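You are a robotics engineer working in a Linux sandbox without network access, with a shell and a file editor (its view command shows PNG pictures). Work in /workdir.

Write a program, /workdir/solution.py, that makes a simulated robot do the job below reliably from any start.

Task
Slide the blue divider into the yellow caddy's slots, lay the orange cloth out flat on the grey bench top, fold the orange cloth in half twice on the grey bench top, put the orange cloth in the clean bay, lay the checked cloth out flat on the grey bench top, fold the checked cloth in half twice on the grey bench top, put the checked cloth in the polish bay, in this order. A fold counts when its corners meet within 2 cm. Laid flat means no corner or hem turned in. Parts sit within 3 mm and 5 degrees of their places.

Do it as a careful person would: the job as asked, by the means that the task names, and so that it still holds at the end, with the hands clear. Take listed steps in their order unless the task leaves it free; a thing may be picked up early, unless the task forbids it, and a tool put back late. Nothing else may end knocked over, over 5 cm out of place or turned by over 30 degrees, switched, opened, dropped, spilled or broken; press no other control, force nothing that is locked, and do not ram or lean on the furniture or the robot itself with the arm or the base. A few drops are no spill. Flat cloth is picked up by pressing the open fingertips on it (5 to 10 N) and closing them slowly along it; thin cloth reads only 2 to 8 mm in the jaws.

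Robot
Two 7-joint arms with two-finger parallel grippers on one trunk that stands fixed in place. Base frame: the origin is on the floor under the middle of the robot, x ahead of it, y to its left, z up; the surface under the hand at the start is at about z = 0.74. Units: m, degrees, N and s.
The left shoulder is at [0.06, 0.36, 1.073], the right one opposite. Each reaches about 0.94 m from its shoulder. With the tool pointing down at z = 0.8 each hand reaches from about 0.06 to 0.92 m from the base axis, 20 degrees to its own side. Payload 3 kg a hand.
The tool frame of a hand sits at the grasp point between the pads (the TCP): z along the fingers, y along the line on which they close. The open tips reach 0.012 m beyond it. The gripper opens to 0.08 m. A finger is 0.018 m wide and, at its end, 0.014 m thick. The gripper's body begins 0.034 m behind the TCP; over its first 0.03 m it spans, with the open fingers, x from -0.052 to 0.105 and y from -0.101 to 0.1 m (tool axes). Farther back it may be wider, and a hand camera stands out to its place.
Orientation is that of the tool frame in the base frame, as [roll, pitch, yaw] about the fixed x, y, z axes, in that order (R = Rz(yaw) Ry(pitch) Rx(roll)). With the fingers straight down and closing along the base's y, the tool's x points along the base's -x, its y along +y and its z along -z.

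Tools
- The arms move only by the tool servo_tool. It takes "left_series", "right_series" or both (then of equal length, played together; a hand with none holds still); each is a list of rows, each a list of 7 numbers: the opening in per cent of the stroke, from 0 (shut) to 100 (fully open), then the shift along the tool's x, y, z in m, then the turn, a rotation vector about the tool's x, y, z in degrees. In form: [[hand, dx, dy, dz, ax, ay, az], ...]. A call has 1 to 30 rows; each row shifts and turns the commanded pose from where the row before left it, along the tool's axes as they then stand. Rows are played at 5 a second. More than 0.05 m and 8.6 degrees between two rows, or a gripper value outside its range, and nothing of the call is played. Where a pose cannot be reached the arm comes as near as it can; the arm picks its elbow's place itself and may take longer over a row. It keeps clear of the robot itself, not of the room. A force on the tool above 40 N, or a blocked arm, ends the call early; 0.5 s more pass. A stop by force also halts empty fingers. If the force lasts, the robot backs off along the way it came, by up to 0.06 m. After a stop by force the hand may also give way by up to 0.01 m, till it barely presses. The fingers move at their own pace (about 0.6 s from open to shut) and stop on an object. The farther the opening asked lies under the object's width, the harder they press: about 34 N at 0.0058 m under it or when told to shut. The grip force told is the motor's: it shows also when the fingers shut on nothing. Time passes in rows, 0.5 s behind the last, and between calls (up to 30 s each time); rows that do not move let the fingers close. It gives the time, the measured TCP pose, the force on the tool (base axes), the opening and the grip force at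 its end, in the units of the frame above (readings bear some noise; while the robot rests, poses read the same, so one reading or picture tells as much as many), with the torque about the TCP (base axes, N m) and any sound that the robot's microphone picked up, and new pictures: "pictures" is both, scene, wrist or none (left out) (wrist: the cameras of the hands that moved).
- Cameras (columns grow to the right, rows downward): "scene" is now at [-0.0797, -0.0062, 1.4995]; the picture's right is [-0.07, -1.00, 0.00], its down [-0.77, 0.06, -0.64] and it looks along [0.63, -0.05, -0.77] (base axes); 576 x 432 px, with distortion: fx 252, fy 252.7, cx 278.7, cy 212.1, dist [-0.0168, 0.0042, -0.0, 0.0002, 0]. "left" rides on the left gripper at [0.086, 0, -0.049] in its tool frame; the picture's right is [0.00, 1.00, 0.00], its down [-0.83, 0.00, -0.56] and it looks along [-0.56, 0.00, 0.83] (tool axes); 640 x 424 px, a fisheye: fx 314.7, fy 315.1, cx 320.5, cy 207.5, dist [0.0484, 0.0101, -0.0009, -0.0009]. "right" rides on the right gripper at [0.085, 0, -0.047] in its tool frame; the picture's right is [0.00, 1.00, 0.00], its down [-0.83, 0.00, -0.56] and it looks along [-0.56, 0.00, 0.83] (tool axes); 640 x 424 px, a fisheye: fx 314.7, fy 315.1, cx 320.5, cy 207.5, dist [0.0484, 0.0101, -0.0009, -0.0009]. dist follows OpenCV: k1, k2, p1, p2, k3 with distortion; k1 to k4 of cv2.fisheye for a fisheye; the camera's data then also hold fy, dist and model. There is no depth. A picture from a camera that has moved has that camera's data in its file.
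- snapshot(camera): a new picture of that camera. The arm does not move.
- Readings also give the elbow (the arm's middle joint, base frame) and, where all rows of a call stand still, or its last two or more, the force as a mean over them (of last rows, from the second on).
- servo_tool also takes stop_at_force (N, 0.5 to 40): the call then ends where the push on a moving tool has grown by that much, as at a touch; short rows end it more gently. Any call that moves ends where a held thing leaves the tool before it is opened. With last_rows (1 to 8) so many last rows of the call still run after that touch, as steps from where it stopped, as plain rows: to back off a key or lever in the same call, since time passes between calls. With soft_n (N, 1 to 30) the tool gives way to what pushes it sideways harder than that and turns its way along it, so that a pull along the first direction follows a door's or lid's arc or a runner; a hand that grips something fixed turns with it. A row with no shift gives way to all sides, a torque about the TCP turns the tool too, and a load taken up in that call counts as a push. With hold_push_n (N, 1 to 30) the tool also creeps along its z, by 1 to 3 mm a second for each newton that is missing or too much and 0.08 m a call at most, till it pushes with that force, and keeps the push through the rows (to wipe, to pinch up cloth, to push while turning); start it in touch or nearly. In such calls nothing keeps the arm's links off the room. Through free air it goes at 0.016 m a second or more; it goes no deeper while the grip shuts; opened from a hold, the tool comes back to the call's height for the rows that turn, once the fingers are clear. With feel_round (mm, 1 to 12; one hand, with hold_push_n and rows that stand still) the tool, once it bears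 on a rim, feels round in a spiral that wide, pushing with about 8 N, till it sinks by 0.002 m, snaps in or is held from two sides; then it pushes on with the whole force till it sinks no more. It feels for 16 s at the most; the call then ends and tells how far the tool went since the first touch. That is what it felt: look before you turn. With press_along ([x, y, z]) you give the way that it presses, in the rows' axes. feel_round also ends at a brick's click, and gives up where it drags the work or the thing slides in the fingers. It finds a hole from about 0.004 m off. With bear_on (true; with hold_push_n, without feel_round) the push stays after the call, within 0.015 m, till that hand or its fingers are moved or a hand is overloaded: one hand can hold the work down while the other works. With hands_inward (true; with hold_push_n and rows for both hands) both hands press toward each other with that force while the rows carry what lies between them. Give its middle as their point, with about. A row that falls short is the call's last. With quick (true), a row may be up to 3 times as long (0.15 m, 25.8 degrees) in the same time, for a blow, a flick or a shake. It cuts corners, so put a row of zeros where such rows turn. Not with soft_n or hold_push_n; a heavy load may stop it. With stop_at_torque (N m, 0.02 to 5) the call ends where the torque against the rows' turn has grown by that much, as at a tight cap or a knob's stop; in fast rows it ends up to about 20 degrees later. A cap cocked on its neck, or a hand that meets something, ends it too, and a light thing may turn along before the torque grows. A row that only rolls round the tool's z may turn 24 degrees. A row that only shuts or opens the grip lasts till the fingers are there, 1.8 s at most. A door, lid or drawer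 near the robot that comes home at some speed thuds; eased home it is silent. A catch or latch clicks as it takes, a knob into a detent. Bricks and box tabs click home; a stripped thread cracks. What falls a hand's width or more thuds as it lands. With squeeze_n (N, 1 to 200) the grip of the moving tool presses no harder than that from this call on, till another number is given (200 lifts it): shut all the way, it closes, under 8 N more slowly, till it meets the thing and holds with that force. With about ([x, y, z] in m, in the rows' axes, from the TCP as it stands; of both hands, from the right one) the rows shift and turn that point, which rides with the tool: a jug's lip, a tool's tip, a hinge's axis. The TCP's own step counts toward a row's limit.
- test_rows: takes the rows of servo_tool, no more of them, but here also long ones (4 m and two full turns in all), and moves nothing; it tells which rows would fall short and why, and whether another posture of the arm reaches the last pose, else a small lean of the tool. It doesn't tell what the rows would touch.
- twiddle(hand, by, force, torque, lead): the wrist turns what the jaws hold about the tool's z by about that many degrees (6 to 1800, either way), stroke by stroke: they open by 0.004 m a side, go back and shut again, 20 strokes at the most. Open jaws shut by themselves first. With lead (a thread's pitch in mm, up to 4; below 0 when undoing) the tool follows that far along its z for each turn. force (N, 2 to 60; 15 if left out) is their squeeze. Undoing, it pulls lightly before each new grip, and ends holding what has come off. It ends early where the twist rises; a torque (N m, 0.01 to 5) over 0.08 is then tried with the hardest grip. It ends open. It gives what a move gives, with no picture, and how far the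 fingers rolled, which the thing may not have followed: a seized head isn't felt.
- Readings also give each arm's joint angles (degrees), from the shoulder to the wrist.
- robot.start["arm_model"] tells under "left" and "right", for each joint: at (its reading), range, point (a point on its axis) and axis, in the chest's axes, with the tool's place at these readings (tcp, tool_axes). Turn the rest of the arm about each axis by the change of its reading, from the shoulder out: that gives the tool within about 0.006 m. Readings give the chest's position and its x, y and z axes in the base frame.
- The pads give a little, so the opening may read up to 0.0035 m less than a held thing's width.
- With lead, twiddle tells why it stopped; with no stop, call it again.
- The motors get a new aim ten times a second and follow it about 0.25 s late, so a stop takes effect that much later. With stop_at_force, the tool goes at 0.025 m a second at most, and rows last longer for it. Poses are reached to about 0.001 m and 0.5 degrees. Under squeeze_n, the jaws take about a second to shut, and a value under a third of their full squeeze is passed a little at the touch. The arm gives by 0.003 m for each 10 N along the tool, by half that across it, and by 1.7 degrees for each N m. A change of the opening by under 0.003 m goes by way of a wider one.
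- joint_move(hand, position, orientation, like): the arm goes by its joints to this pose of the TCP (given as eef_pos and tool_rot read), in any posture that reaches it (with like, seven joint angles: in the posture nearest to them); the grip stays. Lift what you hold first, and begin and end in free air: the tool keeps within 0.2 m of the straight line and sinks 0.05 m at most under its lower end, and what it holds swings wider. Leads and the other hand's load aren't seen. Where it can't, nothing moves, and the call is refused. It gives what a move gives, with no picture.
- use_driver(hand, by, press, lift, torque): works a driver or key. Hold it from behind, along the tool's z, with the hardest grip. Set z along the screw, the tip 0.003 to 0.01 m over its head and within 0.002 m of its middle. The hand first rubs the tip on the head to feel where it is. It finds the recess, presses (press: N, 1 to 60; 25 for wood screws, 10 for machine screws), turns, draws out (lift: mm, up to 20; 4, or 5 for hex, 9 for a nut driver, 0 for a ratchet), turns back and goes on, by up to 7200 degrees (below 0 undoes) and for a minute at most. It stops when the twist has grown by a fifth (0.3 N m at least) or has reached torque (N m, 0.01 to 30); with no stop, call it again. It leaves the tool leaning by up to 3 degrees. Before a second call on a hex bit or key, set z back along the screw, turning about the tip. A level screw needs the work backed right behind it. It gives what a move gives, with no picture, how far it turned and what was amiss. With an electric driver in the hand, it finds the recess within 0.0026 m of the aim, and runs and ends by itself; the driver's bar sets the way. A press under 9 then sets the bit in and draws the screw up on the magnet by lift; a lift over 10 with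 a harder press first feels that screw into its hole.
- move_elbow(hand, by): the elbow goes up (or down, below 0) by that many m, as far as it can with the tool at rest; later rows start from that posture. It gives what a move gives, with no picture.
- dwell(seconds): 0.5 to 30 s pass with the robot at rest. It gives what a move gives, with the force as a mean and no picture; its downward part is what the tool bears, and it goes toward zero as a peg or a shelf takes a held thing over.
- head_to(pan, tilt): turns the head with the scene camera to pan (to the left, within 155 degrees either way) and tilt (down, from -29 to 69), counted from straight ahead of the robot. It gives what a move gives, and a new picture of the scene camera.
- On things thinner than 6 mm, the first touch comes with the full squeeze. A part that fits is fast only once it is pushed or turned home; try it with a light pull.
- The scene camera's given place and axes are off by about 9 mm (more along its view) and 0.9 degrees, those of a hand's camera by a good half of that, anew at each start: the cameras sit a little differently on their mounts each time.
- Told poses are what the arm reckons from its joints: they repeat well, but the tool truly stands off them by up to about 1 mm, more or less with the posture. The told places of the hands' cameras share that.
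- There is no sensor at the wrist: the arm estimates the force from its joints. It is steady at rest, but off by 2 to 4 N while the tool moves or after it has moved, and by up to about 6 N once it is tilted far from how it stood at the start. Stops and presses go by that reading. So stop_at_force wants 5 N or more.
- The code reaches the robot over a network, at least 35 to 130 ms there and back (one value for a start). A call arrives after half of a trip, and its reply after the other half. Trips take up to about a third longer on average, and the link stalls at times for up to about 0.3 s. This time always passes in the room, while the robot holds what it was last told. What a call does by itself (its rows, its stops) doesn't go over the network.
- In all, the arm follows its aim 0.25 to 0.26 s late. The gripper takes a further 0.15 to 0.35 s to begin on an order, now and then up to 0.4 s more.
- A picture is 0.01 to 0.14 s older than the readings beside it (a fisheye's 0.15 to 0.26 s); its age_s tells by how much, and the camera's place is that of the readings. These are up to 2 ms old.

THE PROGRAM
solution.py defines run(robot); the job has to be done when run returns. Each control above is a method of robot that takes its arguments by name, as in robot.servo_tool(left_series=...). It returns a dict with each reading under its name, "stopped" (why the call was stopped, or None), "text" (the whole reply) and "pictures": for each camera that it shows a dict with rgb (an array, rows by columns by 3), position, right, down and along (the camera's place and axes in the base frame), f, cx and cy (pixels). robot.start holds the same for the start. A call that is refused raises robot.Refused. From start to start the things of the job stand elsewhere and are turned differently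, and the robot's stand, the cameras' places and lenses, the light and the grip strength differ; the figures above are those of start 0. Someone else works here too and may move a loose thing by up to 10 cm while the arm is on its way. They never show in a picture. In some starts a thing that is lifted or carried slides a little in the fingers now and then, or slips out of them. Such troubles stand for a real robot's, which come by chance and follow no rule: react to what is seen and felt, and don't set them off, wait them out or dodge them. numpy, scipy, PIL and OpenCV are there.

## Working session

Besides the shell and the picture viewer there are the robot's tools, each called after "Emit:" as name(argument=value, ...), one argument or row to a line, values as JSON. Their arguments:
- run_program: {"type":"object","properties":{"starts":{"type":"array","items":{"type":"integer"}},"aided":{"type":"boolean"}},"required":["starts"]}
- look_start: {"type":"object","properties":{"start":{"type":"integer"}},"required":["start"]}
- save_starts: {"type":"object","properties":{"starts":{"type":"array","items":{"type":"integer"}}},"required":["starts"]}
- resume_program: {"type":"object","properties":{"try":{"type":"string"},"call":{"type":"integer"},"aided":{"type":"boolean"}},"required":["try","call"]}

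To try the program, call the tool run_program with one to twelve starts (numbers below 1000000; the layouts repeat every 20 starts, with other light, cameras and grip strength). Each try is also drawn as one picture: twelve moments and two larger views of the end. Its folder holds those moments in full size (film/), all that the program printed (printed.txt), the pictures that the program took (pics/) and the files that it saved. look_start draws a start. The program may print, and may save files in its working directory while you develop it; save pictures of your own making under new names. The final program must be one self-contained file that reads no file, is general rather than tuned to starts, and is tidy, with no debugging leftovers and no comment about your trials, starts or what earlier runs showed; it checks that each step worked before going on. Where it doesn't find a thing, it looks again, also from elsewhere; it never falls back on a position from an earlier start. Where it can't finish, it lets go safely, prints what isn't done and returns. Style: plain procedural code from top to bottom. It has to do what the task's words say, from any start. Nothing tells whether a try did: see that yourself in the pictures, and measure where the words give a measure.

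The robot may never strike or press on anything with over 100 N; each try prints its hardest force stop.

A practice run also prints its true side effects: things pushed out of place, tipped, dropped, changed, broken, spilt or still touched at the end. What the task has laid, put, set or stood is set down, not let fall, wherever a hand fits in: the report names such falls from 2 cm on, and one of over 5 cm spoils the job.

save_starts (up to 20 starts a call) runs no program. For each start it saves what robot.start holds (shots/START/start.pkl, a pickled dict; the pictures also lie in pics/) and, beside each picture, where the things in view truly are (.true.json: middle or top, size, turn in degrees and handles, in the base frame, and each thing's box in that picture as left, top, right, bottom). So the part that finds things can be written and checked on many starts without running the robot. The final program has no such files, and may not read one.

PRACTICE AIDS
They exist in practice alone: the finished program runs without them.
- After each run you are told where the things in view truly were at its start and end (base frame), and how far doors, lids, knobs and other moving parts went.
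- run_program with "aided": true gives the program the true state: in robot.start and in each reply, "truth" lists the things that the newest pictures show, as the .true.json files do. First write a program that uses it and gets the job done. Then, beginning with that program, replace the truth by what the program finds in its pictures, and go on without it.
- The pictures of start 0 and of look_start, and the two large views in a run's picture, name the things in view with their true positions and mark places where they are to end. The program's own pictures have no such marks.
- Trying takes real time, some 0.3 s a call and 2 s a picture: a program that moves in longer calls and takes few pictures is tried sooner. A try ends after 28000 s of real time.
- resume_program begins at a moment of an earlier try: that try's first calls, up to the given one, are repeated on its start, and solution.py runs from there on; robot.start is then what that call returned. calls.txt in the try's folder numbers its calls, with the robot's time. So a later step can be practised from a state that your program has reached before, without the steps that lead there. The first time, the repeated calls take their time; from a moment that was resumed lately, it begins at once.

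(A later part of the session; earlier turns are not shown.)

```bash
cd /workdir && cat dev/t_f6.py; python3 dev/t_f6.py 067; cat src/10_motion.py
```

```text
import sys,re,glob,json,numpy as np
def C(l): return np.array(json.loads(re.search(r'(\[\[.*?\]\])',l).group(1)),float)
for run in sys.argv[1].split(','):
  for f in sorted(glob.glob('/workdir/runs/%s_start*/log.txt'%run)):
    L=open(f).read().split('\n'); st=re.search(r'start(\d+)',f).group(1); on=False; S={}
    for i,l in enumerate(L):
        t=l.strip()
        if t.startswith('FOLD_SECOND') and 'True' in t: on=True; S={}; nm=t.split()[1]
        if not on: continue
        if t.startswith('seen') : S['seen']=C(l)
        if t.startswith('touch'):
            P=[np.array(json.loads(x))*1000 for x in re.findall(r'[LR] (\[.*?\])',t)]; S={'L':P[0],'R':P[-1]}
        if t.startswith('pinch'): S.setdefault('w',[]).append(re.findall(r' w([\d.]+)',t)[0])
        for k in ('gathered','dragged','closed','hang'):
            if t.startswith(k+' '+nm[:3]): S[k]=C(l)
        if t.startswith('FOLDED') and 'hang' in S:
            V=(S['L']-S['R'])[:2]; V/=np.linalg.norm(V); U=np.array([V[1],-V[0]])
            g=S['gathered']; u=(g[:,:2]-S['L'][:2])@U; far=u>0
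            def d(k):
                c=S[k][:,:2]-S['L'][:2]; return '%s u %+4.0f %+4.0f v %+3.0f %+3.0f'%(k[:4],(c[far]@U).mean(),(c[~far]@U).mean(),(c[far]@V).mean(),(c[~far]@V).mean())
            h=S['hang']
            print(run,st,nm[:3],S['w'],'|',' | '.join(d(k) for k in ('gathered','dragged','closed')),'| hang %2.0f'%max(np.linalg.norm(a-b) for a in h for b in h),re.search(r'PAIRS \[(.*)\]',l).group(1).split()[-1]); on=False
067 136 ora ['6.0', '5.0'] | gath u +137 -133 v +11  +7 | drag u +112 -116 v  +1  +1 | clos u +109 -104 v  +0  +3 | hang 37 9.
067 136 che ['6.7', '3.8'] | gath u +136 -137 v +19  +3 | drag u +116 -124 v  -0  -9 | clos u +109 -107 v  +2  -1 | hang 26 10.
067 137 ora ['3.2', '4.2'] | gath u +137 -135 v  +4  +5 | drag u +116 -113 v  -6  -3 | clos u  +97 -108 v  -1  -2 | hang 30 17.
067 137 ora ['3.4', '6.6'] | gath u +136 -132 v  +8  +7 | drag u +114 -119 v  -5  -9 | clos u +100 -107 v  +0  -4 | hang 30 24.
067 138 ora ['3.7', '10.6'] | gath u +138 -137 v +12  +9 | drag u +130 -135 v -17 -19 | clos u +120 -129 v -12 -16 | hang 68 89.
067 138 ora ['6.7', '5.1'] | gath u +137 -135 v  +7 +10 | drag u +111 -112 v  -1  +3 | clos u +102 -107 v  +1  +3 | hang 23 10.
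067 138 che ['6.9', '3.9'] | gath u +135 -131 v  +7  +6 | drag u +112 -111 v  -2  -0 | clos u +104 -107 v  -1  -0 | hang 49 10.
067 139 ora ['3.7', '4.6'] | gath u +135 -136 v  +7 +10 | drag u +110 -114 v  -1  +2 | clos u +108 -105 v  -1  +4 | hang 20 10.
067 139 che ['3.7', '4.3'] | gath u +137 -134 v  +6  +2 | drag u +115 -116 v  -6  -7 | clos u  +99  -89 v  -1  +6 | hang 35 29.
067 139 che ['3.8', '3.8'] | gath u +135 -135 v  -2  +6 | drag u +112 -116 v -15  -3 | clos u +100  -98 v  -9  +3 | hang 62 34.
067 139 che ['3.6', '4.1'] | gath u +136 -135 v  +8  +1 | drag u +119 -126 v  -7 -16 | clos u  +92 -105 v  +5  -7 | hang 53 34.
067 140 ora ['3.2', '4.8'] | gath u +137 -135 v +11  +8 | drag u +115 -117 v  -2  +0 | clos u  +92  -95 v  +7  +7 | hang 68 19.
067 140 che ['3.2', '4.0'] | gath u +138 -133 v  +6  +8 | drag u +117 -114 v  -6  -2 | clos u +104 -106 v  -1  -2 | hang 38 23.
067 141 ora ['3.2', '5.8'] | gath u +137 -135 v  +9  +4 | drag u +115 -118 v  -3  -5 | clos u  +93 -107 v  +6  -1 | hang 34 28.
067 141 che ['3.4', '4.1'] | gath u +137 -133 v  +8  +5 | drag u +113 -112 v  -4  +1 | clos u +102  -93 v  -0  +6 | hang 31 22.
067 141 che ['3.8', '5.4'] | gath u +137 -134 v  +8  +3 | drag u +121 -124 v -12 -11 | clos u +102  -92 v  -2  +6 | hang 43 20.
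067 142 ora ['3.4', '3.6'] | gath u +136 -133 v  +2  +9 | drag u +112 -114 v -10  +0 | clos u  +97  -98 v  -5  +6 | hang 22 31.
067 142 ora ['5.5', '3.8'] | gath u +136 -133 v +11  +5 | drag u +112 -116 v  -1  -3 | clos u +106  -97 v  +1  +3 | hang 41 17.
067 142 ora ['4.8', '3.8'] | gath u +137 -131 v  +6  +7 | drag u +113 -113 v  -4  +1 | clos u +107  -96 v  -3  +7 | hang 34 21.
067 142 che ['6.2', '5.3'] | gath u +136 -133 v  +5  +4 | drag u +115 -118 v  -9  -5 | clos u +105  -89 v  -7  +6 | hang 44 29.
067 142 che ['3.1', '4.1'] | gath u +135 -131 v  +4  -2 | drag u +113 -117 v -11  -9 | clos u +103 -105 v  -5  -5 | hang 57 30.
067 143 ora ['3.3', '4.0'] | gath u +139 -136 v  +8 +12 | drag u +121 -118 v -10  -3 | clos u  +91 -104 v  +5  +1 | hang 31 28.
067 143 ora ['5.9', '4.0'] | gath u +135 -135 v  +7  +8 | drag u +127 -124 v -23  -8 | clos u +107 -114 v  -9  -6 | hang 45 22.
067 143 che ['6.3', '3.0'] | gath u +137 -135 v  +7 +10 | drag u +123 -133 v -13 -15 | clos u +113 -107 v -10  -2 | hang 69 28.
067 144 ora ['3.6', '11.7'] | gath u +137 -138 v +10 +11 | drag u +133 -130 v -21 -16 | clos u +114 -117 v  -9  -9 | hang 24 18.
067 144 che ['4.8', '4.1'] | gath u +137 -126 v +11  -0 | drag u +115 -108 v  -0  -7 | clos u +107  -97 v  +3  -7 | hang 31 28.
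067 145 ora ['3.6', '7.2'] | gath u +135 -136 v  +9  +5 | drag u +112 -115 v  -2  -3 | clos u  +99 -105 v  +1  +1 | hang 35 24.
067 145 che ['5.8', '7.7'] | gath u +136 -130 v  +3  +1 | drag u +111 -112 v  -5 -10 | clos u  +92 -101 v  +4  -7 | hang 46 41.
067 145 che ['5.0', '4.3'] | gath u +138 -134 v  +6  +8 | drag u +116 -114 v  -7  +1 | clos u +108 -105 v  -4  +2 | hang 42 10.
067 146 ora ['6.2', '2.2', '2.2', '2.2'] | gath u +138 -131 v  +9  +2 | drag u +129 -124 v -39 -48 | clos u +128 -124 v -38 -48 | hang 124 213.
067 146 ora ['6.6', '4.2'] | gath u +135 -136 v +11  +2 | drag u +112 -117 v  +1  -3 | clos u +107 -105 v  +1  -2 | hang 21 18.
067 146 che ['5.3', '7.5'] | gath u +137 -136 v +10  +5 | drag u +116 -119 v  -4  -4 | clos u  +93 -108 v  +6  -0 | hang 39 22.
067 147 ora ['3.2', '4.4'] | gath u +137 -135 v +10  +8 | drag u +115 -117 v  -0  -1 | clos u  +92  -97 v  +8  +5 | hang 29 25.
067 147 che ['3.2', '3.6'] | gath u +135 -136 v  +8  +5 | drag u +115 -116 v  -6  -3 | clos u  +97  -93 v  +1  +0 | hang 34 24.
067 147 che ['3.2', '6.8'] | gath u +135 -136 v  +9  +2 | drag u +119 -120 v -11  -7 | clos u  +94 -113 v  +2  -5 | hang 35 41.
import cv2
import numpy as np
from scipy.optimize import least_squares
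from scipy.spatial.transform import Rotation

# Measures of the bench, the parts and the hands (m).
BENCH = 0.74
FLOOR = BENCH + 0.004
CADDY = np.array([0.3793, 0.1995, 0.054])
LABEL = np.array([0.0402, 0.12, 0.0])
BAY = 0.095
DIVIDER = np.array([0.189, 0.004, 0.067])
OFF_MIDDLE = 0.022
CLOTH = 0.274
TIP = 0.012
FINGER = 0.018
STROKE = 0.08
PRESS = 0.0022
PINCH = 0.04
LENS = np.array([0.086, 0.0, -0.049])
SHOULDER = {"left": np.array([0.06, 0.36]), "right": np.array([0.06, -0.36])}
MID_HEADING = {"left": -55.0, "right": 55.0}
HANDS = ("left", "right")

# Steps that fail are tried again until the robot's clock shows this many seconds.
PATIENCE = 3600

# What is known of the robot and the room during a run.
W = {}


# ---------------------------------------------------------------- moving
# A pose is [x, y, z, heading, lean, roll]. With no lean or roll the fingers point
# down, close across the heading, and the hand's camera looks along the heading.

def unit(v):
    return v / np.linalg.norm(v)


def bearing(v):
    return np.degrees(np.arctan2(v[1], v[0]))


def toward(heading):
    return np.array([np.cos(np.radians(heading)), np.sin(np.radians(heading))])


def wrap(angle, middle, span=360.0):
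    return (angle - middle + span / 2) % span - span / 2 + middle


def spin(heading):
    return Rotation.from_euler("z", heading, degrees=True).as_matrix()


def tool_axes(p):
    return Rotation.from_euler("ZYX", [p[3], -p[4], p[5]], degrees=True).as_matrix() * [-1, 1, -1]


def pose(hand):
    axes = Rotation.from_euler("xyz", W["now"][hand + "_tool_rot"], degrees=True).as_matrix()
    heading, pitch, roll = Rotation.from_matrix(axes * [-1, 1, -1]).as_euler("ZYX", degrees=True)
    return np.array([*W["now"][hand + "_eef_pos"], wrap(heading, MID_HEADING[hand]), -pitch, roll])


def poses(hands):
    return {hand: pose(hand) for hand in hands}


def above(xy, height, heading, lean=0.0, roll=0.0):
    """The pose with the fingertips this high over the bench."""
    under = TIP * np.cos(np.radians(lean)) + FINGER / 2 * abs(np.sin(np.radians(lean)))
    return np.array([xy[0], xy[1], BENCH + under + height, heading, lean, roll])


def lens_at(x, y, z, heading, lean=-24.0):
    """The pose that brings the hand's camera to this place."""
    p = np.array([x, y, z, heading, lean, 0.0])
    p[:3] -= tool_axes(p) @ LENS
    return p


def raised(p, by):
    return p + [0, 0, by, 0, 0, 0]


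def play(paths, openings=None, pressing=False, **options):
    """Plays up to 30 poses a hand, one to a row. With no openings for the rows, those in W["opening"] hold.

    A pressing hand stays above its last pose, and its next rows count from that pose.
    """
    for hand, path in paths.items():
        last, rows = raised(pose(hand), -W["sunk"].pop(hand, 0.0)), []
        for i, p in enumerate(path):
            if openings is not None:
                W["opening"][hand] = float(openings[i])
            axes = tool_axes(last)
            turn = Rotation.from_matrix(axes.T @ tool_axes(p)).as_rotvec(degrees=True)
            rows.append([100 * W["opening"][hand] / STROKE, *(axes.T @ (p[:3] - last[:3])).tolist(), *turn.tolist()])
            last = p
        options[hand + "_series"] = rows
    W["now"] = W["robot"].servo_tool(**options)
    if pressing and not W["now"]["stopped"]:
        W["sunk"].update({hand: np.clip(pose(hand)[2] - path[-1][2], 0, 0.008) for hand, path in paths.items()})
    return W["now"]["stopped"]


def move(ways, step=0.042, rest=0, **options):
    """Takes each hand through its poses, the hands in step. True if all arrive."""
    ways = {hand: np.atleast_2d(way) for hand, way in ways.items()}
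    paths = {hand: [pose(hand)] for hand in ways}
    for i in range(max(len(way) for way in ways.values())):
        legs = {hand: way[min(i, len(way) - 1)] - paths[hand][-1] for hand, way in ways.items()}
        count = max(max(np.linalg.norm(d[:3]) / step, np.abs(d[3:]).sum() / 8.4) for d in legs.values())
        count = max(1, int(np.ceil(count)))
        for hand, d in legs.items():
            paths[hand] += [paths[hand][-1] + d * (k + 1) / count for k in range(count)]
    paths = {hand: path[1:] + path[-1:] * rest for hand, path in paths.items()}
    lead = next(iter(paths))
    while paths[lead]:
        part = {hand: path[:30] for hand, path in paths.items()}
        stopped, done = play(part, **options), 30
        off = [np.abs(pose(hand) - path[-1]) for hand, path in part.items()]
        if stopped and "left the tool" in stopped and held(ways):
            # A thick pinch of cloth has only settled in the fingers.
            done = max(1, np.argmin([np.abs(p - pose(lead))[:3].sum() for p in part[lead]]))
        elif stopped or max(max(d[:3].max() / 0.008, d[3:].max() / 4) for d in off) > 1:
            if not (stopped and "as much as" in stopped): log("   SHORT", np.round(off, 3).tolist(), W["now"]["text"].split("\n")[-1][:250])  #DEV
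            return False
        paths = {hand: path[done:] for hand, path in paths.items()}
    return True


def grip(hands, opening, rows=1, **options):
    """Sets the opening of these hands, which stand still."""
    for hand in hands:
        W["opening"][hand] = opening
    return play({hand: [pose(hand)] * rows for hand in hands}, **options)


def width(hand):
    return W["now"][hand + "_grip_width"]


def held(hands):
    return all(0.0012 < width(hand) < 0.02 for hand in hands)


def let_go(hands, opening=0.035, away=(0, 0, 0.06)):
    grip(hands, opening)
    move({hand: pose(hand) + [*away, 0, 0, 0] for hand in hands}, step=0.025)


def straighten(hand):
    """Swings the elbow back over the line from the shoulder to the hand, away from the wall."""
    p, q = pose(hand), W["now"][hand + "_joint angles"]
    aim, mirror = bearing(p[:2] - SHOULDER[hand]), -1 if hand == "left" else 1
    like = [mirror * aim, q[1], 0.0, q[3], 0.0, q[5], mirror * (aim - p[3])]
    log("   straighten", hand, q)  #DEV
    try:
        W["now"] = W["robot"].joint_move(hand=hand, position=p[:3].tolist(), orientation=W["now"][hand + "_tool_rot"], like=[float(a) for a in like])
    except W["robot"].Refused:
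        log("   REFUSED")  #DEV
        pass


def travel(goals, height=0.10, **options):
    """Brings free hands to their goals, the fingertips at least this high on the way."""
    ways, level = {}, BENCH + TIP + height
    for hand, goal in goals.items():
        if abs(W["now"][hand + "_joint angles"][2]) > {"left": 45, "right": 18}[hand]:
            move({hand: raised(pose(hand), max(0, level - pose(hand)[2]))})
            straighten(hand)
        way = np.atleast_2d(goal)
        start = pose(hand)
        ways[hand] = [raised(start, max(0, level - start[2])), raised(way[0], max(0, level - way[0][2])), *way]
    return move(ways, **options)


def resting(hand):
    """Where a hand waits, out of the other's way."""
    y = W["caddy"][1]
    return above([0.52, y - 0.04], 0.16, -90) if hand == "left" else above([0.60, y - 0.56], 0.20, 80)
```

```bash
cd /workdir && python3 dev/t_f6.py 045,062; python3 dev/t_f3.py 062 | grep fold; cat dev/t_f5.py
```

```text
045 112 ora ['3.5', '4.4'] | gath u +136 -133 v  +7  +8 | drag u +113 -117 v  -4  -2 | clos u +107 -104 v  -3  +1 | hang 41 12.
045 112 che ['3.7', '4.8'] | gath u +136 -136 v +10  +1 | drag u +110 -121 v  -1  -8 | clos u  +99 -109 v  +1  -4 | hang 22 16.
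045 113 ora ['3.8', '3.4'] | gath u +137 -137 v +11  +5 | drag u +125 -130 v -15 -14 | clos u +116 -117 v -11  -7 | hang 33 30.
045 113 ora ['3.4', '4.9'] | gath u +136 -135 v  +7 +10 | drag u +118 -119 v  -6  -3 | clos u  +98 -109 v  -1  -1 | hang 24 20.
045 114 ora ['3.3', '3.7'] | gath u +135 -136 v  +9  +8 | drag u +114 -121 v  -3  -4 | clos u +108 -105 v  -3  +2 | hang 43 24.
045 116 ora ['5.4', '4.6'] | gath u +139 -133 v  +8  +8 | drag u +132 -122 v -22  -6 | clos u +109 -108 v  -7  -2 | hang 20 11.
045 117 ora ['3.1', '4.5'] | gath u +134 -136 v +13  +2 | drag u +109 -122 v  -1  -8 | clos u +105 -106 v  -0  -2 | hang 35 13.
045 117 che ['3.4', '3.9'] | gath u +134 -135 v +11  +6 | drag u +114 -120 v  -3  -5 | clos u +101  -96 v  +2  +5 | hang 25 26.
045 118 ora ['3.7', '4.3'] | gath u +138 -134 v  +8 +10 | drag u +116 -119 v  -4  -2 | clos u +105 -107 v  -0  -1 | hang 22 16.
045 119 ora ['3.4', '4.2'] | gath u +137 -136 v +11  +6 | drag u +125 -121 v -13  -6 | clos u +110 -107 v  -5  -1 | hang 20 13.
045 119 che ['3.3', '4.2'] | gath u +133 -133 v +10  +9 | drag u +110 -114 v  -4  -1 | clos u +103 -108 v  -3  -0 | hang 41 16.
045 121 ora ['3.4', '4.1'] | gath u +136 -134 v  +6  +8 | drag u +125 -117 v -17  -4 | clos u +109 -106 v  -8  -1 | hang 17 13.
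045 121 che ['3.1', '3.8'] | gath u +139 -133 v  +5  +7 | drag u +131 -118 v -23  -5 | clos u +111 -105 v  -9  -1 | hang 30 17.
045 122 ora ['3.2', '4.0'] | gath u +138 -135 v  +7  +4 | drag u +120 -122 v -11 -11 | clos u +108 -110 v  -5  -6 | hang 26 10.
045 123 ora ['3.2', '4.0'] | gath u +138 -135 v  +8  +9 | drag u +117 -115 v  -6  +1 | clos u +109 -106 v  -3  +4 | hang 58 14.
062 124 ora ['3.7', '4.4'] | gath u +134 -134 v  +7 +10 | drag u +114 -118 v  -6  -3 | clos u +109 -105 v  -5  +1 | hang 38 9.
062 125 ora ['2.9', '3.8'] | gath u +137 -135 v  +7  +9 | drag u +112 -121 v  -3  -3 | clos u +110 -107 v  -3  +2 | hang 27 10.
062 125 che ['3.2', '4.1'] | gath u +135 -134 v  +2  +9 | drag u +116 -121 v -11  -9 | clos u +106 -106 v  -6  -3 | hang 54 15.
062 126 ora ['6.2', '3.9'] | gath u +140 -133 v  +8  +7 | drag u +122 -120 v  -9  -8 | clos u +109 -108 v  -3  -4 | hang 19 10.
062 126 che ['3.2', '5.1'] | gath u +137 -132 v  +3 +12 | drag u +134 -121 v -28  -5 | clos u +125 -121 v -22  -6 | hang 54 11.
062 127 ora ['7.0', '4.1'] | gath u +136 -135 v +12  +6 | drag u +116 -121 v  -0  -4 | clos u +107 -108 v  +2  +1 | hang 15 9.
062 128 ora ['5.3', '3.3'] | gath u +131 -136 v  +3  +5 | drag u +124 -126 v -18 -10 | clos u +114 -116 v -13  -5 | hang 34 36.
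062 129 ora ['6.7', '3.6'] | gath u +135 -135 v  +8  +7 | drag u +125 -124 v -15  -7 | clos u +107 -110 v  -9  -7 | hang 56 23.
062 129 ora ['4.0', '4.4'] | gath u +137 -134 v  +9  +7 | drag u +118 -124 v  -6  -9 | clos u +105 -108 v  -1  -2 | hang 15 14.
062 130 ora ['6.1', '3.8'] | gath u +137 -135 v +10  +5 | drag u +123 -127 v  -9 -11 | clos u +110 -108 v  -3  -2 | hang 27 11.
062 130 che ['5.0', '4.0'] | gath u +137 -134 v  +7  +7 | drag u +117 -116 v  -7  -2 | clos u +110 -105 v  -4  +0 | hang 23 13.
062 130 che ['3.4', '3.4'] | gath u +138 -135 v  +9 +10 | drag u +125 -132 v -11 -17 | clos u +115 -115 v  -7  -8 | hang 31 21.
062 131 ora ['3.3', '3.3'] | gath u +133 -136 v +14  +9 | drag u +130 -133 v -19 -22 | clos u +123 -125 v -15 -18 | hang 54 12.
062 131 ora ['3.4', '3.7'] | gath u +138 -133 v  +6 +12 | drag u +117 -112 v  -8  +3 | clos u +106 -107 v  -4  +4 | hang 31 12.
062 132 ora ['5.7', '3.8'] | gath u +136 -135 v  +9  +6 | drag u +117 -119 v  -5  -4 | clos u +108 -106 v  -3  +0 | hang 33 9.
062 133 ora ['3.4', '4.0'] | gath u +137 -136 v  +9  +2 | drag u +121 -123 v  -9 -12 | clos u +110 -108 v  -5  -7 | hang 16 14.
062 133 che ['3.4', '3.8'] | gath u +138 -137 v  +9  +2 | drag u +131 -132 v -24 -23 | clos u +110 -133 v -11 -25 | hang 51 62.
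062 133 che ['3.6', '4.8'] | gath u +137 -136 v +11  +3 | drag u +126 -130 v -17 -17 | clos u +109 -118 v  -8 -14 | hang 48 47.
062 134 ora ['3.6', '4.8'] | gath u +136 -136 v  +7  +5 | drag u +121 -126 v -13 -10 | clos u +109 -107 v  -7  -3 | hang 38 13.
062 134 che ['3.6', '4.0'] | gath u +138 -134 v  +7  +8 | drag u +116 -113 v  -3  +1 | clos u +107 -106 v  -1  +1 | hang 22 12.
062 135 ora ['3.0', '3.7'] | gath u +137 -137 v +11  +6 | drag u +131 -128 v -21 -13 | clos u +124 -116 v -17  -8 | hang 29 17.
124 strip(top-bot) near u -2 v +1 far u -1 v -2 | fold ( -0, -0, 6) ( +4, -2, 5) ( -0, +0, 4) ( -4, +2, 1) max  9 True 135 137 135 140
125 strip(top-bot) near u -3 v -2 far u +2 v -3 | fold ( -2, -1,10) ( +2, +1, 4) ( +2, -2, 3) ( -6, +2, 1) max 10 True 134 137 138 142
125 strip(top-bot) near u +5 v +1 far u -7 v -1 | fold ( +0, +3,14) ( +4, -4,14) ( -0, +1,12) ( -2, -1, 1) max 15 False 136 138 140 148
126 strip(top-bot) near u +1 v -2 far u -2 v +3 | fold ( -1, +0,10) ( +2, -0, 4) ( +1, +4, 3) ( -4, -2, 1) max 10 True 134 135 138 142
126 strip(top-bot) near u +3 v +1 far u -2 v +1 | fold ( -0, +1,11) ( +3, -3,10) ( -0, +1, 3) ( -3, -1, 1) max 11 True 138 139 139 143
127 strip(top-bot) near u -1 v -1 far u +4 v -3 | fold ( -3, +1, 5) ( +4, -1, 5) ( -3, +3, 1) ( +3, -2, 2) max  9 True 134 136 138 142
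128 strip(top-bot) near u +2 v -3 far u-15 v -7 | fold ( -6,+10, 7) (+13, -6, 2) ( +6, +6, 1) (-20,-18, 5) max 36 False 137 133 130 160
129 strip(top-bot) near u +0 v -4 far u-10 v -3 | fold ( -6, +5,15) ( +6, -1,13) ( +6, +1, 9) (-15, -1, 3) max 23 False 136 138 137 149
129 strip(top-bot) near u -4 v -1 far u +3 v +0 | fold ( +0, +1,14) ( +2, -1, 1) ( -0, -5, 4) ( -4, +4, 1) max 14 True 134 138 137 143
130 strip(top-bot) near u -2 v -3 far u -2 v +2 | fold ( -2, -1, 9) ( +4, +0, 9) ( +2, +0, 7) ( -4, +2, 1) max 11 True 137 135 136 143
130 strip(top-bot) near u +2 v +0 far u -4 v +0 | fold ( -3, +2,14) ( +5, -4, 6) ( +3, -2, 4) ( -3, +2, 1) max 13 False 137 139 142 145
130 strip(top-bot) near u +3 v -1 far u -6 v -1 | fold ( -8, +5, 5) ( +8, -8, 7) ( +8, -2, 5) (-10, +2, 1) max 21 False 138 139 139 157
131 strip(top-bot) near u -4 v -4 far u +2 v -0 | fold ( -2, -4, 8) ( +4, +0, 6) ( +2, -0, 4) ( -8, +4, 2) max 12 False 131 136 143 144
131 strip(top-bot) near u -4 v -0 far u +1 v +0 | fold ( -3, +0, 6) ( +3, -0, 4) ( +4, -4, 3) ( -6, +2, 1) max 12 False 138 137 136 144
132 strip(top-bot) near u -4 v -1 far u +3 v -3 | fold ( -0, -2, 7) ( +2, +0, 5) ( -0, +0, 4) ( -6, +0, 1) max  9 True 136 137 136 141
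133 strip(top-bot) near u -3 v -2 far u -1 v -0 | fold ( -1,-10, 6) ( +6, -1, 4) ( +1, +4, 3) ( -5, +1, 1) max 14 True 136 137 139 142
133 strip(top-bot) near u -1 v +0 far u +1 v -2 | fold (+10,-41, 4) (+26,-16, 2) (-15,+16, 3) (-10,+18, 5) max 62 False 159 136 134 165
133 strip(top-bot) near u +0 v +0 far u +1 v -3 | fold ( -2, -2, 8) (+34,-28, 7) ( -2, +2, 1) ( +2, +4, 2) max 47 False 130 145 153 154
134 strip(top-bot) near u -4 v -0 far u -1 v -3 | fold ( -0, +2,10) ( +4, +0, 6) ( +0, -0, 2) ( -8, -0, 1) max 13 True 133 138 138 141
134 strip(top-bot) near u +1 v -2 far u -3 v -0 | fold ( -2, -1,13) ( +3, +1, 4) ( +2, +1, 3) ( -3, -1, 1) max 12 False 138 136 138 145
135 strip(top-bot) near u -2 v -2 far u +0 v +0 | fold (-11, +4, 2) ( +6, +0, 4) ( +2, -0, 2) ( -2, -6, 1) max 17 True 131 139 144 143
# fold 2: hang lengths against the result, with wrist crops (gathered, dragged, closed, hang)
import sys,re,glob,json,cv2,numpy as np
def C(l): return np.array(json.loads(re.search(r'(\[\[.*?\]\])',l).group(1)),float)
rows=[]
for f in sorted(glob.glob('/workdir/runs/%s_start*/log.txt'%sys.argv[1])):
    d=f[:-8]; L=open(f).read().split('\n'); st=d[-3:]
    calls=[l.split() for l in open(d+'/calls.txt')]; snaps=[int(c[0]) for c in calls if 'snapshot' in c]
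    pics=sorted(p for p in glob.glob(d+'/pics/*.png') if not p.split('/')[-1].startswith('000'))
    mode=False
    for i,l in enumerate(L):
        if l.startswith('FOLD_'): mode='SECOND' in l; ev={}
        if l.strip().startswith('seen'): last=C(l)
        if not mode: continue
        if l.strip().startswith('seen'): last=C(l)
        if l.startswith('touch'): ev={'strip':last}
        for tag in ('gathered','dragged','closed','hang'):
            if l.strip().startswith(tag+' ') and '[[' in l:
                ev[tag]=(int(re.search(r'#(\d+)',L[i-1]).group(1))+1,re.findall(r' w([\d.]+)',L[i-1]),C(l),L[i-1])
        if l.startswith('FOLDED') and 'hang' in ev:
            c=ev['strip']; far=np.argsort(-c[:,0])[:2]; near=np.argsort(-c[:,0])[2:]; top=lambda ix:ix[np.argsort(-c[ix,2])]
            far,near=top(far),top(near); o=[near[0],near[1],far[1],far[0]]
            z=float(re.search(r'L \[[^,]*,[^,]*,([^\]]*)',ev['hang'][3]).group(1))*1000
            mx=float(re.search(r'PAIRS \[(.*)\]',l).group(1).split()[-1]); e=last[o]
            print(st,'R',ev['gathered'][1],'L',ev['closed'][1],'hang',np.round(z-ev['hang'][2][o,2]),'u',np.round(np.median(e[:,0])-e[:,0]),'max',mx)
            T=[]
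            for tag in ('dragged','closed','hang'):
                im=cv2.imread(pics[snaps.index(ev[tag][0])]); im=np.clip(im*(115/np.median(im)),0,255).astype(np.uint8)
                im=cv2.resize(im[235:375,240:400][::-1,::-1],None,fx=1.6,fy=1.6,interpolation=cv2.INTER_CUBIC); cv2.putText(im,'%s %d'%(st,mx),(5,215),0,0.6,(255,255,255),2); T.append(im)
            rows.append((mx,np.hstack(T))); ev={}; mode=False
rows=[r for _,r in sorted(rows,key=lambda r:-r[0])]
lo,hi=map(int,sys.argv[2:4]); rows=rows[lo:hi]
if len(rows)%2: rows.append(rows[0]*0)
cv2.imwrite('/workdir/view/m.png',np.vstack([np.hstack(rows[i:i+2]) for i in range(0,len(rows),2)]))
```

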